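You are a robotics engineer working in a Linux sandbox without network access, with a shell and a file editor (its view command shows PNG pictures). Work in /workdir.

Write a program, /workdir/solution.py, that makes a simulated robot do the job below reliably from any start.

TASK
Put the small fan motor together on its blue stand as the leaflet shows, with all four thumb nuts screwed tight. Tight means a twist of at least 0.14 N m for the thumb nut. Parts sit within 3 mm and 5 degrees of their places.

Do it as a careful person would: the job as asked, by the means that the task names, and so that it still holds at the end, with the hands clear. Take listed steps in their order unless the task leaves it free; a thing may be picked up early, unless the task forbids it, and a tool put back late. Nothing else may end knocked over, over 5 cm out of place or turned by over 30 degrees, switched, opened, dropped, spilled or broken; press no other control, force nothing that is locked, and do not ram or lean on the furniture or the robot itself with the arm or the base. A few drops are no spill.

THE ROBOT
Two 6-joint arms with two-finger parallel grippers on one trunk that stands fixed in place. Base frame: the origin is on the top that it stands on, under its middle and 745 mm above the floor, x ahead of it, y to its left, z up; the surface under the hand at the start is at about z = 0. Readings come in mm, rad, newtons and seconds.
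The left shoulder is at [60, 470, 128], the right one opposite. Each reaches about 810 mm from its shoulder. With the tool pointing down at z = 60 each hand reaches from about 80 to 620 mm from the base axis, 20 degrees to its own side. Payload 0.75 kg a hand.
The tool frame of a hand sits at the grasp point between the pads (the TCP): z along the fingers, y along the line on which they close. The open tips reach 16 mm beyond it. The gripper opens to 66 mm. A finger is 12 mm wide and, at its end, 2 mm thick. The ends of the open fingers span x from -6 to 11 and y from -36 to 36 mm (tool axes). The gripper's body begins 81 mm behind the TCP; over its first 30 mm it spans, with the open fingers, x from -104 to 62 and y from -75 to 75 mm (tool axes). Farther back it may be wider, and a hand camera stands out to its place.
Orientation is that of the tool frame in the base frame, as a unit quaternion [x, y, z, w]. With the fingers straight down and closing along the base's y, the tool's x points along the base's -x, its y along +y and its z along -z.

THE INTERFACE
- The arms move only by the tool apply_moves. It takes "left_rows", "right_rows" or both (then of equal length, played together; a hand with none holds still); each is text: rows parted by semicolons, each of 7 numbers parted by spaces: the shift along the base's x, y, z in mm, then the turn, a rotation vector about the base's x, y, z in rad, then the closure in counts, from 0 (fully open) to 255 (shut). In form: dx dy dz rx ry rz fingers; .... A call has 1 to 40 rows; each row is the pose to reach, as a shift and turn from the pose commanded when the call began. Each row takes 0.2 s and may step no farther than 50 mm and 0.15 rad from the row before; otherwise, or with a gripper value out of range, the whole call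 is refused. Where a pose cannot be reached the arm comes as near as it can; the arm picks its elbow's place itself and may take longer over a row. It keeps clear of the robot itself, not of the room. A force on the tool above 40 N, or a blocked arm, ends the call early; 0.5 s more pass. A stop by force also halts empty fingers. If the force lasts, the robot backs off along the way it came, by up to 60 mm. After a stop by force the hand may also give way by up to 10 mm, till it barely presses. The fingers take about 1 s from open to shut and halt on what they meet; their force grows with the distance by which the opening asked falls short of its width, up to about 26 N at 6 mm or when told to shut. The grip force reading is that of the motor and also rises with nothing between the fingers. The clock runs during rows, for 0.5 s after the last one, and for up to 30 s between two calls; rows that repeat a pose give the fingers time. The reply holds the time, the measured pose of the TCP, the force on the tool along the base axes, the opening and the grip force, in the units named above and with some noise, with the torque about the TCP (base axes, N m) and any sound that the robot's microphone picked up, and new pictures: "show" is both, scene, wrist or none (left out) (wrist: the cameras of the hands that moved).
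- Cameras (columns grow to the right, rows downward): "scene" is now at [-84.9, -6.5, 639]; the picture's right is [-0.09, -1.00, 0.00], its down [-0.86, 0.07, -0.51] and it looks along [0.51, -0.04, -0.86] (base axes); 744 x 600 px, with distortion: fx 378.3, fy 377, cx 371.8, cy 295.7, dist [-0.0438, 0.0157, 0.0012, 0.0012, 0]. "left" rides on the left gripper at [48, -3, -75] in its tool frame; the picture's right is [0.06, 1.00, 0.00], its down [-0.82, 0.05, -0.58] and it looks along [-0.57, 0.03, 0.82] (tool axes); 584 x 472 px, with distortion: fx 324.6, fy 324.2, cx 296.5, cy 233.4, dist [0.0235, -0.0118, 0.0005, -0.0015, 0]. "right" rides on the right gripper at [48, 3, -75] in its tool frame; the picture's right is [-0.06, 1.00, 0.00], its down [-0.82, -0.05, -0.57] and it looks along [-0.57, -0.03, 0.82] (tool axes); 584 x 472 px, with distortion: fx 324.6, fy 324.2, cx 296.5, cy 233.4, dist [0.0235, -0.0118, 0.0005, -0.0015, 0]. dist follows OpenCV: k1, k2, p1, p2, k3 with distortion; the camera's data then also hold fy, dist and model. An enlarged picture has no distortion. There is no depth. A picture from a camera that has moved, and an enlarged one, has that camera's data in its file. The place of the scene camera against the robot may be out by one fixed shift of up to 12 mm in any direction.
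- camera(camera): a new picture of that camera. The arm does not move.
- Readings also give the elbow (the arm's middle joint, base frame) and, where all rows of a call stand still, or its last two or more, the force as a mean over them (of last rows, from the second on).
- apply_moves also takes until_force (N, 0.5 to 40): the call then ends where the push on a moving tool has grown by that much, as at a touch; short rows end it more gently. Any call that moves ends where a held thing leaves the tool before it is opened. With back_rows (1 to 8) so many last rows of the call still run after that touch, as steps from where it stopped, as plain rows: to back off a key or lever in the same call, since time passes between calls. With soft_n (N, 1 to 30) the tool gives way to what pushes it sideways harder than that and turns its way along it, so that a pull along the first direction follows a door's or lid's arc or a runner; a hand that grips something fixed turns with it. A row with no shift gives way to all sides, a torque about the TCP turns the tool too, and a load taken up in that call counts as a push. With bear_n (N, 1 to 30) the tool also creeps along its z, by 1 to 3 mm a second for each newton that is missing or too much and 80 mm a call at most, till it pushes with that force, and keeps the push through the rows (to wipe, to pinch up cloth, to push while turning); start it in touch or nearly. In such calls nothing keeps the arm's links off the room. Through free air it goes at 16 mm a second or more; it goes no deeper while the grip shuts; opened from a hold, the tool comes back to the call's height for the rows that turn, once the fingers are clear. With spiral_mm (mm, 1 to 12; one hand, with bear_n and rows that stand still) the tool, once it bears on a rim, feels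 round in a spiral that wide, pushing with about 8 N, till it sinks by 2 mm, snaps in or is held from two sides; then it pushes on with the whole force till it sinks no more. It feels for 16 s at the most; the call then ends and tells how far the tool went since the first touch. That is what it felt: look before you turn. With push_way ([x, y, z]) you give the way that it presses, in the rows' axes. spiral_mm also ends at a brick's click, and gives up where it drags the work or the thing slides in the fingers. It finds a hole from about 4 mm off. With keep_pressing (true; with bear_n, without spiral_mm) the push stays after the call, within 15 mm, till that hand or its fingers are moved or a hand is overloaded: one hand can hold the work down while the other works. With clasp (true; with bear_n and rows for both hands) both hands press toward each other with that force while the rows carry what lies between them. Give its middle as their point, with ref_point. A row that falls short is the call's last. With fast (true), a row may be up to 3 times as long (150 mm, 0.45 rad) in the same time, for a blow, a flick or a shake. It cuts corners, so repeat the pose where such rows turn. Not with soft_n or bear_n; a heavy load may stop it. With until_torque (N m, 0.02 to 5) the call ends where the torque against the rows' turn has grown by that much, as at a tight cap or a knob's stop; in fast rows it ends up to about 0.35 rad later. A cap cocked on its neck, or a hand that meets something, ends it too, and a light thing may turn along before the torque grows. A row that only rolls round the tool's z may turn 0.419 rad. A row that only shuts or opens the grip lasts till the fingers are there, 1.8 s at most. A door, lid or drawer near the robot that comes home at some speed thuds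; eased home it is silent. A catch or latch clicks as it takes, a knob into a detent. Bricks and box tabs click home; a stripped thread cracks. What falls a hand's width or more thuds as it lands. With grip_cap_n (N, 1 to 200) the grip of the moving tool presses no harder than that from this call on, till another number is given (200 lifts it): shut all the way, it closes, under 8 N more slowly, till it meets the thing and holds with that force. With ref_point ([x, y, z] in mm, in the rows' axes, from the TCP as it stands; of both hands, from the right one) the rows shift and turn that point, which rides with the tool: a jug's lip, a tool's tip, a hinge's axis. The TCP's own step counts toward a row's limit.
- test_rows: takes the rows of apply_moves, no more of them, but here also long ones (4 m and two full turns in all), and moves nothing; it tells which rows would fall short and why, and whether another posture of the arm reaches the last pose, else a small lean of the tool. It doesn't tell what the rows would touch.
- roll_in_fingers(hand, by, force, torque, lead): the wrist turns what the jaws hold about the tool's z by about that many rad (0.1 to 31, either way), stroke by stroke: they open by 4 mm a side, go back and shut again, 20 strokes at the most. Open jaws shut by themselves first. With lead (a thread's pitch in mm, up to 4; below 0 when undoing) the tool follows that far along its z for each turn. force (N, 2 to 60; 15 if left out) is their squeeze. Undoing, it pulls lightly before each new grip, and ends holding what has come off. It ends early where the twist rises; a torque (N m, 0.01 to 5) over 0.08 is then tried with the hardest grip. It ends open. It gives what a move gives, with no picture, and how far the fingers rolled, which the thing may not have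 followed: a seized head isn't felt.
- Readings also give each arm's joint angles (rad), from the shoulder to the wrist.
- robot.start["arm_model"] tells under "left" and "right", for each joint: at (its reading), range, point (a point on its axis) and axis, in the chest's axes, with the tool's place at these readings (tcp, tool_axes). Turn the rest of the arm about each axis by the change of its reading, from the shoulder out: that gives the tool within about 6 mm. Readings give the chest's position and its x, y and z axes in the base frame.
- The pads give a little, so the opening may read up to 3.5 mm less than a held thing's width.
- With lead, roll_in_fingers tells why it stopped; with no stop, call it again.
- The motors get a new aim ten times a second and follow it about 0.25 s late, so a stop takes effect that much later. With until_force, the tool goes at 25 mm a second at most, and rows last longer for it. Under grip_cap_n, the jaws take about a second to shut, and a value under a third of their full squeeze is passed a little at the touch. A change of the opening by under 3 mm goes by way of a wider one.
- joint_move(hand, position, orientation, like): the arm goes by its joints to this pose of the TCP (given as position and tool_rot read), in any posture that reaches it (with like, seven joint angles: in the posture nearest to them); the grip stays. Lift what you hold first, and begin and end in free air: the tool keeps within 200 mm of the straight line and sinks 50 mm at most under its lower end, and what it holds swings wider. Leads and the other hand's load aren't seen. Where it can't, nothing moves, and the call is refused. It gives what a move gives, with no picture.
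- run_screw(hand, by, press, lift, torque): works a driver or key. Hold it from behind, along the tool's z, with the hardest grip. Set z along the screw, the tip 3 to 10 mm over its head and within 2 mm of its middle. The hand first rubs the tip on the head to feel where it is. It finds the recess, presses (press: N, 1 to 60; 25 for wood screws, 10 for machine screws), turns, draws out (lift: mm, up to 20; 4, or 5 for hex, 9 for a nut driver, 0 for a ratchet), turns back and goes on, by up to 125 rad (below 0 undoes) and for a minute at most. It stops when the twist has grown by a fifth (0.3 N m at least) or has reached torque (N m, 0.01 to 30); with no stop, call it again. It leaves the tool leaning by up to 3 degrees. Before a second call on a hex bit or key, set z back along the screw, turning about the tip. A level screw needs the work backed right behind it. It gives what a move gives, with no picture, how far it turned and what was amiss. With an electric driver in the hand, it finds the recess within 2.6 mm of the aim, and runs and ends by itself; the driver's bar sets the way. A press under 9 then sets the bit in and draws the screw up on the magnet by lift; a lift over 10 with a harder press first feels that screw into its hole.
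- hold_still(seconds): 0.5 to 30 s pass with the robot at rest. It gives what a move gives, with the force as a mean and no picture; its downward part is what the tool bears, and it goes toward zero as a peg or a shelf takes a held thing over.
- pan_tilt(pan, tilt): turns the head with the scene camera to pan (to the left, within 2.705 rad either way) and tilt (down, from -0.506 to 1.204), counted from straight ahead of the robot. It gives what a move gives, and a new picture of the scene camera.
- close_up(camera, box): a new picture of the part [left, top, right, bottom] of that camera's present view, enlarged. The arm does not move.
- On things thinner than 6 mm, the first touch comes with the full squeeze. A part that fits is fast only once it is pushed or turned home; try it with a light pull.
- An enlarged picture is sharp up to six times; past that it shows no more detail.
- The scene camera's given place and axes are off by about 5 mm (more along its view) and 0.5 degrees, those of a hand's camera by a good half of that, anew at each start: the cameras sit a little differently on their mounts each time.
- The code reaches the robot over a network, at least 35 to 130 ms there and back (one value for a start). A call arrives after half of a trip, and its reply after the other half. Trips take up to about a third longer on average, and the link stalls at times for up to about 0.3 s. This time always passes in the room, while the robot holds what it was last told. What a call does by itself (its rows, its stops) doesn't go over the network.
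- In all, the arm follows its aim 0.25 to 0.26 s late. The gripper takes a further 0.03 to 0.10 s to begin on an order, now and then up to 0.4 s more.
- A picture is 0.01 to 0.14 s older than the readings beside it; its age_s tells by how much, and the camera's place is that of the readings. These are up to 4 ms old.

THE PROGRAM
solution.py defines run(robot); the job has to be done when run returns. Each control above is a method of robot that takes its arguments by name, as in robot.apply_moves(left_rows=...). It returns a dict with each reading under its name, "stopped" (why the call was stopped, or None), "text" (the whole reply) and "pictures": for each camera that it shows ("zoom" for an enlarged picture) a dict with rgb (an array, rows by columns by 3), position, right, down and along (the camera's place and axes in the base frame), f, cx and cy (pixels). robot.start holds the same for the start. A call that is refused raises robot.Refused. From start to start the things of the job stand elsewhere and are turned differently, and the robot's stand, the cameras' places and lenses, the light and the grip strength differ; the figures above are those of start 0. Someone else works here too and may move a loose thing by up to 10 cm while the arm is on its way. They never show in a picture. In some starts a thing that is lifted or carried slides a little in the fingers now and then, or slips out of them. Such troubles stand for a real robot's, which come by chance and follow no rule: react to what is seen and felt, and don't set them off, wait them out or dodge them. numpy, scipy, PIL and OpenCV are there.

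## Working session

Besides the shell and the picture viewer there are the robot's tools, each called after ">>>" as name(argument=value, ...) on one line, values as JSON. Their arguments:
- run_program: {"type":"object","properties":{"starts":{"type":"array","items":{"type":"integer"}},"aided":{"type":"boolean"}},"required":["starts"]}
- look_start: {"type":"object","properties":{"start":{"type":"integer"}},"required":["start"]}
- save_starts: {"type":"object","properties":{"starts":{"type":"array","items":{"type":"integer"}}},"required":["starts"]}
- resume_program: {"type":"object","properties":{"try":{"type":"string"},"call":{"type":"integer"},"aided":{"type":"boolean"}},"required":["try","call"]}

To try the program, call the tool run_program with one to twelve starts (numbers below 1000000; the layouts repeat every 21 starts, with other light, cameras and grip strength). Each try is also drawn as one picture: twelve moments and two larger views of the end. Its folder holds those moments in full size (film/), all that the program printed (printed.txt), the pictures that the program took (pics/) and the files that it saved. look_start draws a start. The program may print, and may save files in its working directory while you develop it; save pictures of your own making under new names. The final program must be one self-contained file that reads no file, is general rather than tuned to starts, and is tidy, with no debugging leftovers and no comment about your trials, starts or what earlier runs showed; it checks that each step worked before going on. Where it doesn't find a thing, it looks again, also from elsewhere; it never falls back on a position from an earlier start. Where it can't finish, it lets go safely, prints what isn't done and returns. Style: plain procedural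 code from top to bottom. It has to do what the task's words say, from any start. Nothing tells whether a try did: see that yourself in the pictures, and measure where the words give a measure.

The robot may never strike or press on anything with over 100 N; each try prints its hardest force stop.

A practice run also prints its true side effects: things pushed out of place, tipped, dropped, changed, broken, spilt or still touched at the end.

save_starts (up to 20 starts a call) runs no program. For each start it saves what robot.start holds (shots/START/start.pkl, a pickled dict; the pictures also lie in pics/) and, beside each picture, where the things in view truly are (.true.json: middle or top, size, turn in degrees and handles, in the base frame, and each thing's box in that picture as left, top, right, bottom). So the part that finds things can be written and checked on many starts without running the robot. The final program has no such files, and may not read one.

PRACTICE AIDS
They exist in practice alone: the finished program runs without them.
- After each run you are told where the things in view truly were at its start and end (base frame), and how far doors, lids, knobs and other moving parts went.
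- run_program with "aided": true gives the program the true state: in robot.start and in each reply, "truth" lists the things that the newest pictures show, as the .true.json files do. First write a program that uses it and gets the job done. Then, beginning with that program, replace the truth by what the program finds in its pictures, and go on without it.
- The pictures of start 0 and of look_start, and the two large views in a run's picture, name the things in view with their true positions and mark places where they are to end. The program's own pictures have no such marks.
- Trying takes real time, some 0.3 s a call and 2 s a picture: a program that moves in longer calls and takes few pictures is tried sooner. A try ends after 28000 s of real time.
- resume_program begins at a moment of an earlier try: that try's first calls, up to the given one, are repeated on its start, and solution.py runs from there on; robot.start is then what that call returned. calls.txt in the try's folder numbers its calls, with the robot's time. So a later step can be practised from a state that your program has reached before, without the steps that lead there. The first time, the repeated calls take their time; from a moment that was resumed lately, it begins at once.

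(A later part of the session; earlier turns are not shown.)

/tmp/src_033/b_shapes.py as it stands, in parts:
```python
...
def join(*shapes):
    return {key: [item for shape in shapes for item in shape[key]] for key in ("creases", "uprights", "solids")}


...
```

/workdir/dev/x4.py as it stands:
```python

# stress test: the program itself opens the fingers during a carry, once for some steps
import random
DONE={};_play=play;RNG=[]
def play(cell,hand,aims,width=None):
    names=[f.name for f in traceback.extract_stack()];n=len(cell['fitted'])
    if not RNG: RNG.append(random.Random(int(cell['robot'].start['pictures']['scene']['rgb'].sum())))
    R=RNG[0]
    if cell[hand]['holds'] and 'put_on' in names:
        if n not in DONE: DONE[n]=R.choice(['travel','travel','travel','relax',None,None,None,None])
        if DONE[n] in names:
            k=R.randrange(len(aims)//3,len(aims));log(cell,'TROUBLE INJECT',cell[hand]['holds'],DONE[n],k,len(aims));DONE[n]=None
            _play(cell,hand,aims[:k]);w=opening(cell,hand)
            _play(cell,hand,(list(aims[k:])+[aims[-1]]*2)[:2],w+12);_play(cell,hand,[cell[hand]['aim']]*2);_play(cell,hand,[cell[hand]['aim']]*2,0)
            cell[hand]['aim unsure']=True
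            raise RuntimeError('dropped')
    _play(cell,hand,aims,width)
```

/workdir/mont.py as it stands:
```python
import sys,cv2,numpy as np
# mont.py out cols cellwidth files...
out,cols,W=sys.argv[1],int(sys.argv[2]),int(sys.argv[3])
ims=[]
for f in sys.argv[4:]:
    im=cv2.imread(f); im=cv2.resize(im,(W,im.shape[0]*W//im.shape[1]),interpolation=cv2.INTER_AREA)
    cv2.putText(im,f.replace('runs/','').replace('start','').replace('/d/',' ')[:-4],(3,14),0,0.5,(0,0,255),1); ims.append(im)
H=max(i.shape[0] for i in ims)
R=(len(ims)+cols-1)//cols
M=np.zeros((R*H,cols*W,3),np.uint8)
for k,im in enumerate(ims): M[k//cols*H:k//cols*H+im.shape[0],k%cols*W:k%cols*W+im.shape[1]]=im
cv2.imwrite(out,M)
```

>>> run_program(starts=[0,2,3,4,5,6,10,11,13,14], aided=true)

```text
start 0: the program ran to its end; ended at 595 s after 487 calls; force stops 0; side effects: none; picture: runs/035_start0/film.png
truly, at the start (base frame, mm): bronze bush middle [421.0, 113.0, 16.0], turned 125.0 degrees; felt oil ring middle [482.0, 20.0, 14.0], turned -1.0 degrees; bronze bush middle [459.0, 61.0, 16.0], turned 116.0 degrees; felt oil ring middle [261.0, 268.0, 14.0], turned -3.0 degrees; copper wound stator middle [278.0, 175.0, 26.0], turned 3.0 degrees; rotor middle [178.0, -207.0, 59.0], turned 99.0 degrees; shaft spacer middle [452.0, 359.0, 5.0], turned 79.0 degrees; end bell middle [101.0, 72.0, 9.0], turned 11.0 degrees; round vented cover middle [479.0, -285.0, 19.0], turned -72.0 degrees; thumb nut middle [275.0, 90.0, 20.0], turned 87.0 degrees; thumb nut middle [489.0, -110.0, 20.0], turned 100.0 degrees; thumb nut middle [292.0, -235.0, 20.0], turned -117.0 degrees; thumb nut middle [446.0, -29.0, 20.0], turned 162.0 degrees; motor stand middle [353.0, 20.0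, 68.0], turned -90.0 degrees; motor parts board middle [363.0, 20.0, 13.0], turned -90.0 degrees; motor leaflet middle [621.0, 17.0, 133.0], turned -93.0 degrees
truly, at the end (base frame, mm): bronze bush middle [421.0, 113.0, 16.0], turned 125.0 degrees; felt oil ring middle [352.0, 20.0, 52.0], turned -63.0 degrees; bronze bush middle [353.0, 20.0, 50.0], turned 57.0 degrees; felt oil ring middle [261.0, 268.0, 14.0], turned -3.0 degrees; copper wound stator middle [353.0, 21.0, 77.0], turned 0.0 degrees; rotor middle [354.0, 27.0, 115.0], turned 96.0 degrees; shaft spacer middle [452.0, 359.0, 5.0], turned 79.0 degrees; end bell middle [101.0, 72.0, 9.0], turned 11.0 degrees; round vented cover middle [479.0, -285.0, 19.0], turned -72.0 degrees; thumb nut middle [275.0, 90.0, 20.0], turned 87.0 degrees; thumb nut middle [489.0, -110.0, 20.0], turned 100.0 degrees; thumb nut middle [292.0, -235.0, 20.0], turned -117.0 degrees; thumb nut middle [446.0, -29.0, 20.0], turned 162.0 degrees; yellow t-shirt middle [311.0, 558.0, 32.0], its own corners (two of the hem, then the upper outer ends) [[290.0, 615.0, 1.0], [337.0, 565.0, 1.0], [301.0, 452.0, 4.0], [275.0, 530.0, 1.0]], the middle of its top edge [278.0, 543.0, 59.0], 18% lying open; green shorts middle [600.0, 515.0, 31.0], its own corners (two of the hem, then the upper outer ends) [[638.0, 484.0, 1.0], [675.0, 581.0, 2.0], [484.0, 580.0, 2.0], [559.0, 461.0, 2.0]], the middle of its top edge [500.0, 428.0, 1.0], 22% lying open

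start 2: the program ran to its end; ended at 1937 s after 1279 calls; force stops 0; side effects: none; picture: runs/035_start2/film.png
truly, at the start (base frame, mm): bronze bush middle [471.0, -70.0, 16.0], turned -131.0 degrees; felt oil ring middle [401.0, 188.0, 14.0], turned 92.0 degrees; bronze bush middle [442.0, -150.0, 16.0], turned 85.0 degrees; felt oil ring middle [333.0, -84.0, 14.0], turned 41.0 degrees; copper wound stator middle [154.0, 331.0, 17.0], turned -179.0 degrees; rotor middle [188.0, -15.0, 59.0], turned -79.0 degrees; shaft spacer middle [481.0, 29.0, 14.0], turned -13.0 degrees; end bell middle [209.0, 203.0, 14.0], turned -5.0 degrees; round vented cover middle [433.0, -287.0, 20.0], turned -80.0 degrees; thumb nut middle [446.0, 24.0, 20.0], turned 136.0 degrees; thumb nut middle [269.0, -17.0, 20.0], turned 54.0 degrees; thumb nut middle [410.0, -120.0, 20.0], turned 1.0 degrees; thumb nut middle [139.0, 37.0, 11.0], turned -141.0 degrees; motor stand middle [353.0, 20.0, 68.0], turned -90.0 degrees; motor parts board middle [363.0, 20.0, 13.0], turned -90.0 degrees; motor leaflet middle [627.0, 38.0, 133.0], turned -91.0 degrees
truly, at the end (base frame, mm): felt oil ring middle [353.0, 21.0, 52.0], turned 121.0 degrees; bronze bush middle [353.0, 21.0, 108.0], turned 73.0 degrees; felt oil ring middle [353.0, 22.0, 110.0], turned 11.0 degrees; copper wound stator middle [353.0, 21.0, 77.0], turned 0.0 degrees; rotor middle [353.0, 21.0, 103.0], turned 128.0 degrees; shaft spacer middle [352.0, 21.0, 92.0], turned 19.0 degrees; end bell middle [353.0, 21.0, 96.0], turned 0.0 degrees; round vented cover middle [386.0, -11.0, 86.0], turned 41.0 degrees; thumb nut middle [446.0, 24.0, 20.0], turned 136.0 degrees; thumb nut middle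 [269.0, -17.0, 20.0], turned 54.0 degrees; thumb nut middle [410.0, -120.0, 20.0], turned 1.0 degrees; thumb nut middle [139.0, 37.0, 11.0], turned -141.0 degrees; yellow t-shirt middle [311.0, 558.0, 32.0], its own corners (two of the hem, then the upper outer ends) [[290.0, 615.0, 1.0], [337.0, 565.0, 1.0], [301.0, 452.0, 4.0], [275.0, 530.0, 1.0]], the middle of its top edge [278.0, 543.0, 59.0], 18% lying open

start 3: the program ran to its end; ended at 1458 s after 1132 calls; force stops 0; side effects: none; picture: runs/035_start3/film.png
truly, at the start (base frame, mm): bronze bush middle [169.0, 96.0, 7.0], turned -70.0 degrees; felt oil ring middle [169.0, 155.0, 5.0], turned -114.0 degrees; bronze bush middle [141.0, 18.0, 7.0], turned -38.0 degrees; felt oil ring middle [441.0, -84.0, 14.0], turned 45.0 degrees; copper wound stator middle [421.0, 250.0, 26.0], turned 68.0 degrees; rotor middle [268.0, 102.0, 68.0], turned 98.0 degrees; shaft spacer middle [287.0, 355.0, 5.0], turned 65.0 degrees; end bell middle [509.0, 282.0, 14.0], turned 167.0 degrees; round vented cover middle [403.0, -210.0, 22.0], turned -179.0 degrees; thumb nut middle [261.0, -267.0, 20.0], turned -146.0 degrees; thumb nut middle [383.0, -130.0, 20.0], turned -62.0 degrees; thumb nut middle [483.0, 92.0, 20.0], turned -160.0 degrees; thumb nut middle [360.0, -81.0, 20.0], turned 46.0 degrees; motor stand middle [353.0, 20.0, 68.0], turned -90.0 degrees; motor parts board middle [363.0, 20.0, 13.0], turned -90.0 degrees; motor leaflet middle [616.0, 3.0, 133.0], turned -91.0 degrees
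truly, at the end (base frame, mm): felt oil ring middle [353.0, 21.0, 109.0], turned 0.0 degrees; copper wound stator middle [353.0, 21.0, 77.0], turned 0.0 degrees; rotor middle [353.0, 21.0, 103.0], turned 98.0 degrees; shaft spacer middle [353.0, 21.0, 92.0], turned -10.0 degrees; end bell middle [353.0, 21.0, 96.0], turned 180.0 degrees; round vented cover middle [353.0, 21.0, 118.0], turned 180.0 degrees; thumb nut middle [329.0, 44.0, 130.0], turned 55.0 degrees; thumb nut middle [329.0, -4.0, 130.0], turned 69.0 degrees; thumb nut middle [440.0, 192.0, 19.0], turned -30.0 degrees; thumb nut middle [360.0, -81.0, 20.0], turned 46.0 degrees; yellow t-shirt middle [311.0, 558.0, 32.0], its own corners (two of the hem, then the upper outer ends) [[290.0, 615.0, 1.0], [337.0, 565.0, 1.0], [301.0, 452.0, 4.0], [275.0, 530.0, 1.0]], the middle of its top edge [278.0, 543.0, 59.0], 18% lying open; green shorts middle [600.0, 515.0, 31.0], its own corners (two of the hem, then the upper outer ends) [[638.0, 484.0, 1.0], [675.0, 581.0, 2.0], [484.0, 580.0, 2.0], [559.0, 461.0, 2.0]], the middle of its top edge [500.0, 428.0, 1.0], 22% lying open

start 4: the program ran to its end; ended at 1381 s after 1075 calls; force stops 0; side effects: none; picture: runs/035_start4/film.png
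truly, at the start (base frame, mm): bronze bush middle [229.0, 35.0, 16.0], turned 130.0 degrees; felt oil ring middle [479.0, 254.0, 14.0], turned -85.0 degrees; bronze bush middle [321.0, 285.0, 16.0], turned -17.0 degrees; felt oil ring middle [458.0, 37.0, 14.0], turned 138.0 degrees; copper wound stator middle [350.0, -67.0, 26.0], turned 140.0 degrees; rotor middle [475.0, 150.0, 68.0], turned -95.0 degrees; shaft spacer middle [181.0, 209.0, 5.0], turned 142.0 degrees; end bell middle [320.0, 406.0, 14.0], turned 1.0 degrees; round vented cover middle [510.0, -215.0, 18.0], turned 52.0 degrees; thumb nut middle [334.0, -220.0, 20.0], turned 0.0 degrees; thumb nut middle [195.0, -124.0, 11.0], turned 86.0 degrees; thumb nut middle [264.0, 148.0, 20.0], turned -123.0 degrees; thumb nut middle [282.0, -99.0, 20.0], turned -24.0 degrees; motor stand middle [353.0, 70.0, 68.0], turned -90.0 degrees; motor parts board middle [363.0, 70.0, 13.0], turned -90.0 degrees; motor leaflet middle [615.0, 91.0, 133.0], turned -89.0 degrees
truly, at the end (base frame, mm): felt oil ring middle [353.0, 70.0, 110.0], turned -98.0 degrees; bronze bush middle [352.0, 70.0, 108.0], turned -1.0 degrees; copper wound stator middle [353.0, 70.0, 77.0], turned 0.0 degrees; rotor middle [353.0, 70.0, 103.0], turned -112.0 degrees; end bell middle [353.0, 70.0, 96.0], turned 0.0 degrees; round vented cover middle [353.0, 70.0, 129.0], turned 126.0 degrees; thumb nut middle [334.0, -220.0, 20.0], turned 0.0 degrees; thumb nut middle [195.0, -124.0, 11.0], turned 86.0 degrees; thumb nut middle [264.0, 148.0, 20.0], turned -123.0 degrees; thumb nut middle [282.0, -99.0, 20.0], turned -24.0 degrees; yellow t-shirt middle [311.0, 608.0, 32.0], its own corners (two of the hem, then the upper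 outer ends) [[290.0, 665.0, 1.0], [337.0, 615.0, 1.0], [301.0, 502.0, 4.0], [275.0, 580.0, 1.0]], the middle of its top edge [278.0, 593.0, 59.0], 18% lying open

start 5: the program ran to its end; ended at 1313 s after 1080 calls; force stops 0; side effects: none; picture: runs/035_start5/film.png
truly, at the start (base frame, mm): bronze bush middle [169.0, 144.0, 7.0], turned -13.0 degrees; felt oil ring middle [245.0, -4.0, 14.0], turned -105.0 degrees; bronze bush middle [281.0, 307.0, 16.0], turned -161.0 degrees; felt oil ring middle [364.0, 195.0, 14.0], turned 46.0 degrees; copper wound stator middle [371.0, 435.0, 17.0], turned -35.0 degrees; rotor middle [462.0, 26.0, 68.0], turned 63.0 degrees; shaft spacer middle [208.0, 365.0, 5.0], turned -4.0 degrees; end bell middle [249.0, 194.0, 18.0], turned -110.0 degrees; round vented cover middle [330.0, -249.0, 19.0], turned -68.0 degrees; thumb nut middle [164.0, -133.0, 11.0], turned -5.0 degrees; thumb nut middle [418.0, -279.0, 11.0], turned 118.0 degrees; thumb nut middle [485.0, 118.0, 20.0], turned -167.0 degrees; thumb nut middle [160.0, -56.0, 11.0], turned -77.0 degrees; motor stand middle [353.0, 70.0, 68.0], turned -90.0 degrees; motor parts board middle [363.0, 70.0, 13.0], turned -90.0 degrees; motor leaflet middle [622.0, 29.0, 133.0], turned -93.0 degrees
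truly, at the end (base frame, mm): felt oil ring middle [353.0, 70.0, 52.0], turned 77.0 degrees; copper wound stator middle [353.0, 70.0, 77.0], turned -90.0 degrees; rotor middle [353.0, 70.0, 103.0], turned 46.0 degrees; end bell middle [353.0, 70.0, 96.0], turned 180.0 degrees; round vented cover middle [353.0, 70.0, 118.0], turned 90.0 degrees; thumb nut middle [329.0, 46.0, 130.0], turned 133.0 degrees; thumb nut middle [418.0, -279.0, 11.0], turned 118.0 degrees; thumb nut middle [485.0, 118.0, 20.0], turned -167.0 degrees; thumb nut middle [329.0, 94.0, 130.0], turned 61.0 degrees; yellow t-shirt middle [311.0, 608.0, 32.0], its own corners (two of the hem, then the upper outer ends) [[290.0, 665.0, 1.0], [337.0, 615.0, 1.0], [301.0, 502.0, 4.0], [275.0, 580.0, 1.0]], the middle of its top edge [278.0, 593.0, 59.0], 18% lying open

start 6: the program ran to its end; ended at 1329 s after 1064 calls; force stops 0; side effects: motor front bush on the floor; picture: runs/035_start6/film.png
truly, at the start (base frame, mm): bronze bush middle [460.0, 91.0, 16.0], turned 20.0 degrees; felt oil ring middle [171.0, -59.0, 5.0], turned -4.0 degrees; bronze bush middle [178.0, 361.0, 7.0], turned 10.0 degrees; felt oil ring middle [413.0, 406.0, 5.0], turned 84.0 degrees; copper wound stator middle [374.0, 166.0, 26.0], turned 80.0 degrees; rotor middle [403.0, -157.0, 68.0], turned 0.0 degrees; shaft spacer middle [242.0, 11.0, 14.0], turned 105.0 degrees; end bell middle [218.0, 217.0, 14.0], turned 3.0 degrees; round vented cover middle [335.0, -287.0, 22.0], turned -145.0 degrees; thumb nut middle [444.0, -66.0, 20.0], turned 63.0 degrees; thumb nut middle [476.0, -237.0, 20.0], turned 24.0 degrees; thumb nut middle [182.0, 29.0, 11.0], turned 130.0 degrees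; thumb nut middle [486.0, 42.0, 20.0], turned -147.0 degrees; motor stand middle [353.0, 20.0, 68.0], turned -90.0 degrees; motor parts board middle [363.0, 20.0, 13.0], turned -90.0 degrees; motor leaflet middle [619.0, -30.0, 133.0], turned -88.0 degrees
truly, at the end (base frame, mm): bronze bush middle [353.0, 20.0, 50.0], turned 53.0 degrees; felt oil ring middle [171.0, -59.0, 5.0], turned -4.0 degrees; felt oil ring middle [353.0, 20.0, 52.0], turned -155.0 degrees; copper wound stator middle [353.0, 20.0, 77.0], turned 0.0 degrees; rotor middle [353.0, 20.0, 103.0], turned 17.0 degrees; end bell middle [353.0, 20.0, 103.0], turned 0.0 degrees; round vented cover middle [335.0, -287.0, 22.0], turned -145.0 degrees; thumb nut middle [444.0, -66.0, 20.0], turned 63.0 degrees; thumb nut middle [476.0, -237.0, 20.0], turned 24.0 degrees; thumb nut middle [182.0, 29.0, 11.0], turned 130.0 degrees; thumb nut middle [486.0, 42.0, 20.0], turned -147.0 degrees; yellow t-shirt middle [311.0, 558.0, 32.0], its own corners (two of the hem, then the upper outer ends) [[290.0, 615.0, 1.0], [337.0, 565.0, 1.0], [301.0, 452.0, 4.0], [275.0, 530.0, 1.0]], the middle of its top edge [278.0, 543.0, 59.0], 18% lying open

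start 10: the program ran to its end; ended at 1307 s after 1110 calls; force stops 0; side effects: motor bell was dropped, not set down; motor rotor was dropped, not set down; motor stator was dropped, not set down; picture: runs/035_start10/film.png
truly, at the start (base frame, mm): bronze bush middle [186.0, 121.0, 7.0], turned 42.0 degrees; felt oil ring middle [433.0, 278.0, 14.0], turned 124.0 degrees; bronze bush middle [433.0, 65.0, 16.0], turned 110.0 degrees; felt oil ring middle [330.0, 174.0, 14.0], turned -176.0 degrees; copper wound stator middle [403.0, 197.0, 26.0], turned -178.0 degrees; rotor middle [277.0, -120.0, 68.0], turned -94.0 degrees; shaft spacer middle [230.0, 80.0, 14.0], turned 166.0 degrees; end bell middle [384.0, 350.0, 14.0], turned 91.0 degrees; round vented cover middle [452.0, -282.0, 22.0], turned 31.0 degrees; thumb nut middle [284.0, -248.0, 20.0], turned 99.0 degrees; thumb nut middle [252.0, 159.0, 20.0], turned -170.0 degrees; thumb nut middle [322.0, -184.0, 20.0], turned 92.0 degrees; thumb nut middle [165.0, -199.0, 11.0], turned 173.0 degrees; motor stand middle [353.0, 20.0, 68.0], turned -90.0 degrees; motor parts board middle [363.0, 20.0, 13.0], turned -90.0 degrees; motor leaflet middle [623.0, 10.0, 133.0], turned -89.0 degrees
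truly, at the end (base frame, mm): felt oil ring middle [353.0, 19.0, 52.0], turned 140.0 degrees; bronze bush middle [353.0, 20.0, 50.0], turned 120.0 degrees; felt oil ring middle [353.0, 20.0, 110.0], turned 168.0 degrees; copper wound stator middle [353.0, 20.0, 77.0], turned 90.0 degrees; rotor middle [353.0, 20.0, 103.0], turned -82.0 degrees; end bell middle [353.0, 20.0, 96.0], turned 0.0 degrees; round vented cover middle [282.0, -44.0, 25.0], turned 93.0 degrees; thumb nut middle [284.0, -248.0, 20.0], turned 99.0 degrees; thumb nut middle [252.0, 159.0, 20.0], turned -170.0 degrees; thumb nut middle [322.0, -184.0, 20.0], turned 92.0 degrees; thumb nut middle [165.0, -199.0, 11.0], turned 173.0 degrees; yellow t-shirt middle [311.0, 558.0, 32.0], its own corners (two of the hem, then the upper outer ends) [[290.0, 615.0, 1.0], [337.0, 565.0, 1.0], [301.0, 452.0, 4.0], [275.0, 530.0, 1.0]], the middle of its top edge [278.0, 543.0, 59.0], 18% lying open; green shorts middle [600.0, 515.0, 31.0], its own corners (two of the hem, then the upper outer ends) [[638.0, 484.0, 1.0], [675.0, 581.0, 2.0], [484.0, 580.0, 2.0], [559.0, 461.0, 2.0]], the middle of its top edge [500.0, 428.0, 1.0], 22% lying open

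start 11: the program ran to its end; ended at 1572 s after 1195 calls; force stops 0; side effects: none; picture: runs/035_start11/film.png
truly, at the start (base frame, mm): bronze bush middle [179.0, 163.0, 7.0], turned 151.0 degrees; felt oil ring middle [255.0, 190.0, 14.0], turned -166.0 degrees; bronze bush middle [233.0, 238.0, 16.0], turned 6.0 degrees; felt oil ring middle [246.0, -58.0, 14.0], turned 10.0 degrees; copper wound stator middle [419.0, 307.0, 26.0], turned -92.0 degrees; rotor middle [231.0, 49.0, 68.0], turned -4.0 degrees; shaft spacer middle [399.0, 199.0, 14.0], turned 28.0 degrees; end bell middle [242.0, 389.0, 9.0], turned -83.0 degrees; round vented cover middle [424.0, -308.0, 19.0], turned 93.0 degrees; thumb nut middle [310.0, -272.0, 20.0], turned -158.0 degrees; thumb nut middle [459.0, 91.0, 20.0], turned 153.0 degrees; thumb nut middle [285.0, -229.0, 20.0], turned -30.0 degrees; thumb nut middle [176.0, -33.0, 11.0], turned 75.0 degrees; motor stand middle [353.0, 20.0, 68.0], turned -90.0 degrees; motor parts board middle [363.0, 20.0, 13.0], turned -90.0 degrees; motor leaflet middle [631.0, -15.0, 133.0], turned -89.0 degrees
truly, at the end (base frame, mm): felt oil ring middle [353.0, 19.0, 110.0], turned 170.0 degrees; felt oil ring middle [353.0, 20.0, 52.0], turned -178.0 degrees; copper wound stator middle [353.0, 20.0, 77.0], turned 90.0 degrees; rotor middle [353.0, 20.0, 103.0], turned -6.0 degrees; shaft spacer middle [353.0, 20.0, 92.0], turned 151.0 degrees; end bell middle [353.0, 20.0, 96.0], turned 180.0 degrees; round vented cover middle [445.0, -26.0, 23.0], turned -56.0 degrees; thumb nut middle [310.0, -272.0, 20.0], turned -158.0 degrees; thumb nut middle [459.0, 91.0, 20.0], turned 153.0 degrees; thumb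 nut middle [285.0, -229.0, 20.0], turned -30.0 degrees; thumb nut middle [176.0, -33.0, 11.0], turned 75.0 degrees; yellow t-shirt middle [311.0, 558.0, 32.0], its own corners (two of the hem, then the upper outer ends) [[290.0, 615.0, 1.0], [337.0, 565.0, 1.0], [301.0, 452.0, 4.0], [275.0, 530.0, 1.0]], the middle of its top edge [278.0, 543.0, 59.0], 18% lying open

start 13: the program ran to its end; ended at 1375 s after 1019 calls; force stops 0; side effects: none; picture: runs/035_start13/film.png
truly, at the start (base frame, mm): bronze bush middle [276.0, -30.0, 16.0], turned 114.0 degrees; felt oil ring middle [452.0, -20.0, 14.0], turned 21.0 degrees; bronze bush middle [259.0, 160.0, 16.0], turned -57.0 degrees; felt oil ring middle [469.0, 106.0, 14.0], turned -167.0 degrees; copper wound stator middle [408.0, 203.0, 26.0], turned -15.0 degrees; rotor middle [448.0, -178.0, 68.0], turned 171.0 degrees; shaft spacer middle [385.0, 316.0, 14.0], turned -9.0 degrees; end bell middle [143.0, 87.0, 9.0], turned 64.0 degrees; round vented cover middle [470.0, -274.0, 22.0], turned -16.0 degrees; thumb nut middle [312.0, -97.0, 20.0], turned -18.0 degrees; thumb nut middle [445.0, -65.0, 20.0], turned 109.0 degrees; thumb nut middle [235.0, -256.0, 20.0], turned 4.0 degrees; thumb nut middle [153.0, -46.0, 11.0], turned 74.0 degrees; motor stand middle [353.0, 20.0, 68.0], turned -90.0 degrees; motor parts board middle [363.0, 20.0, 13.0], turned -90.0 degrees; motor leaflet middle [627.0, 31.0, 133.0], turned -89.0 degrees
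truly, at the end (base frame, mm): felt oil ring middle [353.0, 20.0, 52.0], turned 149.0 degrees; copper wound stator middle [353.0, 20.0, 77.0], turned -90.0 degrees; rotor middle [353.0, 20.0, 103.0], turned -157.0 degrees; shaft spacer middle [353.0, 21.0, 92.0], turned -56.0 degrees; end bell middle [353.0, 20.0, 96.0], turned 90.0 degrees; round vented cover middle [353.0, 21.0, 118.0], turned 0.0 degrees; thumb nut middle [312.0, -97.0, 20.0], turned -18.0 degrees; thumb nut middle [445.0, -65.0, 20.0], turned 109.0 degrees; thumb nut middle [329.0, -4.0, 130.0], turned 138.0 degrees; thumb nut middle [329.0, 44.0, 130.0], turned -148.0 degrees; yellow t-shirt middle [311.0, 558.0, 32.0], its own corners (two of the hem, then the upper outer ends) [[290.0, 615.0, 1.0], [337.0, 565.0, 1.0], [301.0, 452.0, 4.0], [275.0, 530.0, 1.0]], the middle of its top edge [278.0, 543.0, 59.0], 18% lying open; green shorts middle [600.0, 515.0, 31.0], its own corners (two of the hem, then the upper outer ends) [[638.0, 484.0, 1.0], [675.0, 581.0, 2.0], [484.0, 580.0, 2.0], [559.0, 461.0, 2.0]], the middle of its top edge [500.0, 428.0, 1.0], 22% lying open

start 14: the program ran to its end; ended at 766 s after 609 calls; force stops 0; side effects: none; picture: runs/035_start14/film.png
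truly, at the start (base frame, mm): bronze bush middle [345.0, 243.0, 16.0], turned 174.0 degrees; felt oil ring middle [266.0, 307.0, 14.0], turned -147.0 degrees; bronze bush middle [456.0, 188.0, 16.0], turned -142.0 degrees; felt oil ring middle [357.0, -33.0, 14.0], turned -153.0 degrees; copper wound stator middle [149.0, 28.0, 17.0], turned 105.0 degrees; rotor middle [343.0, -140.0, 68.0], turned -173.0 degrees; shaft spacer middle [199.0, 160.0, 5.0], turned 20.0 degrees; end bell middle [473.0, 371.0, 14.0], turned 44.0 degrees; round vented cover middle [475.0, -252.0, 18.0], turned 44.0 degrees; thumb nut middle [260.0, 4.0, 20.0], turned -81.0 degrees; thumb nut middle [234.0, -38.0, 20.0], turned -118.0 degrees; thumb nut middle [246.0, 196.0, 20.0], turned -41.0 degrees; thumb nut middle [105.0, -55.0, 11.0], turned 54.0 degrees; motor stand middle [353.0, 70.0, 68.0], turned -90.0 degrees; motor parts board middle [363.0, 70.0, 13.0], turned -90.0 degrees; motor leaflet middle [617.0, 78.0, 133.0], turned -91.0 degrees
truly, at the end (base frame, mm): bronze bush middle [345.0, 243.0, 16.0], turned 174.0 degrees; felt oil ring middle [352.0, 71.0, 53.0], turned 111.0 degrees; bronze bush middle [352.0, 71.0, 51.0], turned 22.0 degrees; felt oil ring middle [357.0, -33.0, 14.0], turned -153.0 degrees; copper wound stator middle [353.0, 72.0, 77.0], turned 91.0 degrees; rotor middle [356.0, 78.0, 114.0], turned -157.0 degrees; shaft spacer middle [199.0, 160.0, 5.0], turned 20.0 degrees; end bell middle [473.0, 371.0, 14.0], turned 44.0 degrees; round vented cover middle [476.0, -252.0, 18.0], turned 45.0 degrees; thumb nut middle [260.0, 4.0, 20.0], turned -81.0 degrees; thumb nut middle [234.0, -38.0, 20.0], turned -118.0 degrees; thumb nut middle [246.0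, 196.0, 20.0], turned -41.0 degrees; thumb nut middle [105.0, -55.0, 11.0], turned 54.0 degrees; yellow t-shirt middle [311.0, 608.0, 32.0], its own corners (two of the hem, then the upper outer ends) [[290.0, 665.0, 1.0], [337.0, 615.0, 1.0], [301.0, 502.0, 4.0], [275.0, 580.0, 1.0]], the middle of its top edge [278.0, 593.0, 59.0], 18% lying open
```

```bash
cd /workdir; cat > dev/tr.py <<'EOF'
import glob,sys,re
for f in sorted(glob.glob('runs/%s_*/printed.txt'%sys.argv[1])):
    out=[];last=None;n=0
    for l in open(f):
        if 'SURVEY' in l:
            m=int(l.split()[3])
            if m>n and out and out[-1][1][:2]!='ok': out.append([l.split()[0],'ok%d'%m,1])
            n=m
        if 'TROUBLE' in l:
            t=l.split('TROUBLE')[1].strip();t=re.sub(r' work>\S*','',t)[:48]
            if t=='dropped': continue
            if out and out[-1][1]==t: out[-1][2]+=1
            else: out.append([l.split()[0],t,1])
    print(f.split('/')[1],'; '.join('%s%s %s%s'%('\n  '*t.startswith('INJ'),a.split('.')[0],t.replace('the ',''),' x%d'%k if k>1 else '') for a,t,k in out)[:int(sys.argv[2]) if len(sys.argv)>2 else 900])
EOF
python3 dev/tr.py 035
```

```text
035_start0 
  150 INJECT ring relax 9 11; 168 ok2; 
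  264 INJECT rotor relax 4 11; 297 rotor is not where it was seen x14
035_start10 
  83 INJECT bush travel 16 23; 113 bush has moved; 181 ok1; 
  268 INJECT stator travel 13 29; 346 ok3; 
  372 INJECT rotor travel 9 12; 457 rotor is not where it was seen; 544 ok4; 
  646 INJECT bell travel 12 25; 760 ok6; 
  869 INJECT bush relax 10 11; 963 ok7; 
  1058 INJECT cover relax 3 11; 1083 cover is not where it was seen x14
035_start11 
  166 INJECT ring relax 7 11; 259 ok2; 
  289 INJECT stator travel 18 26; 364 ok3; 
  465 INJECT spacer relax 3 11; 621 ok5; 
  797 INJECT ring travel 9 16; 874 ok8; 
  904 INJECT cover travel 20 26; 953 cover has moved x4; 1078 fingers closed to 0.0 mm on cover; 1099 cover has moved; 1115 cover is not where it was seen; 1180 no cover is to be found x7
035_start13 71 bush has moved; 148 ok1; 
  234 INJECT stator travel 15 26; 236 stopped in row 1 (left hand): held thing lef; 237 stator is not properly in fingers; 311 ok3; 
  345 INJECT rotor relax 6 11; 438 ok4; 
  462 INJECT spacer travel 9 18; 550 ok5; 
  719 INJECT ring travel 17 21; 837 ok8
035_start14 
  76 INJECT bush travel 11 23; 163 ok1; 
  200 INJECT ring relax 4 11; 285 ok2; 
  314 INJECT stator travel 12 16; 390 ok3; 
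  422 INJECT rotor relax 10 11; 458 rotor is not where it was seen x14
035_start2 
  91 INJECT bush travel 7 17; 184 ok1; 
  368 INJECT rotor travel 6 15; 505 ok4; 
  707 INJECT bush travel 15 19; 860 ok7; 
  965 INJECT cover travel 19 25; 1047 no cover is to be found x14
035_start3 
  81 INJECT bush travel 11 23; 170 ok1; 
  198 INJECT ring travel 46 61; 306 ok2; 
  328 INJECT stator travel 18 22; 414 ok3; 
  840 INJECT nut travel 18 40; 1162 ok10; 
  1232 INJECT nut travel 14 39; 1455 ok11
035_start4 
  458 INJECT bell travel 18 25; 528 bell has moved; 550 bell is not where it was seen; 796 ok6; 
  973 INJECT cover relax 6 11; 1048 no cover is to be found x5; 1296 motor is not to be found x9
035_start5 
  101 INJECT bush relax 8 11; 174 ok1; 
  200 INJECT ring travel 7 17; 278 ok2; 
  303 INJECT stator travel 12 21; 377 ok3; 
  474 INJECT spacer travel 12 18; 551 ok5; 
  706 INJECT ring travel 9 14; 789 ok8
035_start6 
  209 INJECT stator travel 15 27; 212 stopped in row 10 (left hand): held thing le; 285 ok3; 
  446 INJECT bell travel 13 16; 545 ok6; 
  578 INJECT bush travel 35 38; 647 no bush is to be found x14
```

```bash
cd /workdir && f(){ ls runs/035_start$1/d/*_$2.jpg | awk -F/ -v t=$3 '$NF+0>=t' | head -1; }; python3 mont.py view/a.jpg 4 400 $(f 0 check 280) $(f 0 stray 280) $(f 0 inspect 290) $(f 14 inspect 450) $(f 10 stray 1070) $(f 10 inspect 1080) $(f 11 inspect 940) $(f 11 stray 1150) $(f 2 stray 980) $(f 4 stray 985) $(f 6 check 540) $(f 6 stray 590); W=200 ./lg 035 6 440 600 "travel|poise|steady|lying|motor|held|shaft|STAND"
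```

```text
 442.8 at grasp [0.7 0.3 0. ] depth -0.1
 444.7 shut 57.7 33.1
 446.3 place left (0, 0) 0 cost 5.0
 446.3 TROUBLE INJECT bell travel 13 16
 453.9 TROUBLE dropped work>do_step>put_on>travel>follow>play
 463.1 SURVEY fitted 5 cpu 68 cov(339,-284)85 bel(322,137)60 hol(442,-116)58 nut(490,45)75 nut(480,-234)74 nut(448,-63)73 nut(185,31)71 bus(181,363)76 rin(175,-57)73 lacking []
 472.4 inspect bell 0.62 [322. 137.5 12.4] [2.2 1.1 -4.2] lean 0
 472.4 PLAN bell {'hand': 'left', 'tilt': 10, 'width': 66, 'way': 'direct'} turn 270 cost 5
 488.1 at grasp [1.5 -0.4 1.7] depth -2.0
 490.0 shut 57.8 32.8
 491.6 place left (0, 0) 0 cost 5.4
 513.2 ENTER bell 142 try 0 depth 8.9 [0.2 -0.5 133.1] [0.6 -0.7] F [-3.0, 3.5, -2.7]
 529.7 ENTER bell 118 try 0 depth 7.2 [-0.2 -0.2 110.8] [0.7 -0. ] F [-2.2, 2.4, -1.1]
 534.8 LOWERED bell left -2.4 stuck 0 [-0.2 0.4 75.6] [-0. -0.1] F [-1.2, 0.2, 1.2]
 545.3 CHECK bell 0.68 [-0.1 0.2 -3. ] lean 0.2 lacking 1
 545.3 SURVEY fitted 6 cpu 79 cov(339,-284)85 hol(441,-118)59 nut(490,45)74 nut(480,-234)72 nut(185,31)71 nut(448,-63)68 bus(181,363)74 rin(175,-57)73 lacking []
 555.1 inspect bush 1.02 [180.9 362.9 7.1] [-1.8 1.3 2.6] lean 0
 555.1 PLAN bush {'hand': 'left', 'tilt': 28, 'width': 32, 'way': 'direct'} turn 180 cost 10
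 574.9 at grasp [-0.1 0.4 0.5] depth -0.3
 576.5 shut 13.1 32.4
 578.0 place left (0, 0) 120 cost 4.9
 578.0 TROUBLE INJECT bush travel 35 38
 587.6 SOUND heard: thud
 590.0 TROUBLE dropped work>do_step>put_on>travel>follow>play
 590.9 SOUND heard: thud, thud
 598.5 STRAY bush 0.00 [-356. -21.3 -2. ] lean 0
 598.5 SURVEY fitted 6 cpu 86 cov(339,-284)85 hol(441,-118)59 nut(490,45)74 nut(480,-234)71 nut(185,31)71 nut(448,-63)69 rin(175,-57)73 lacking ['bush']
```

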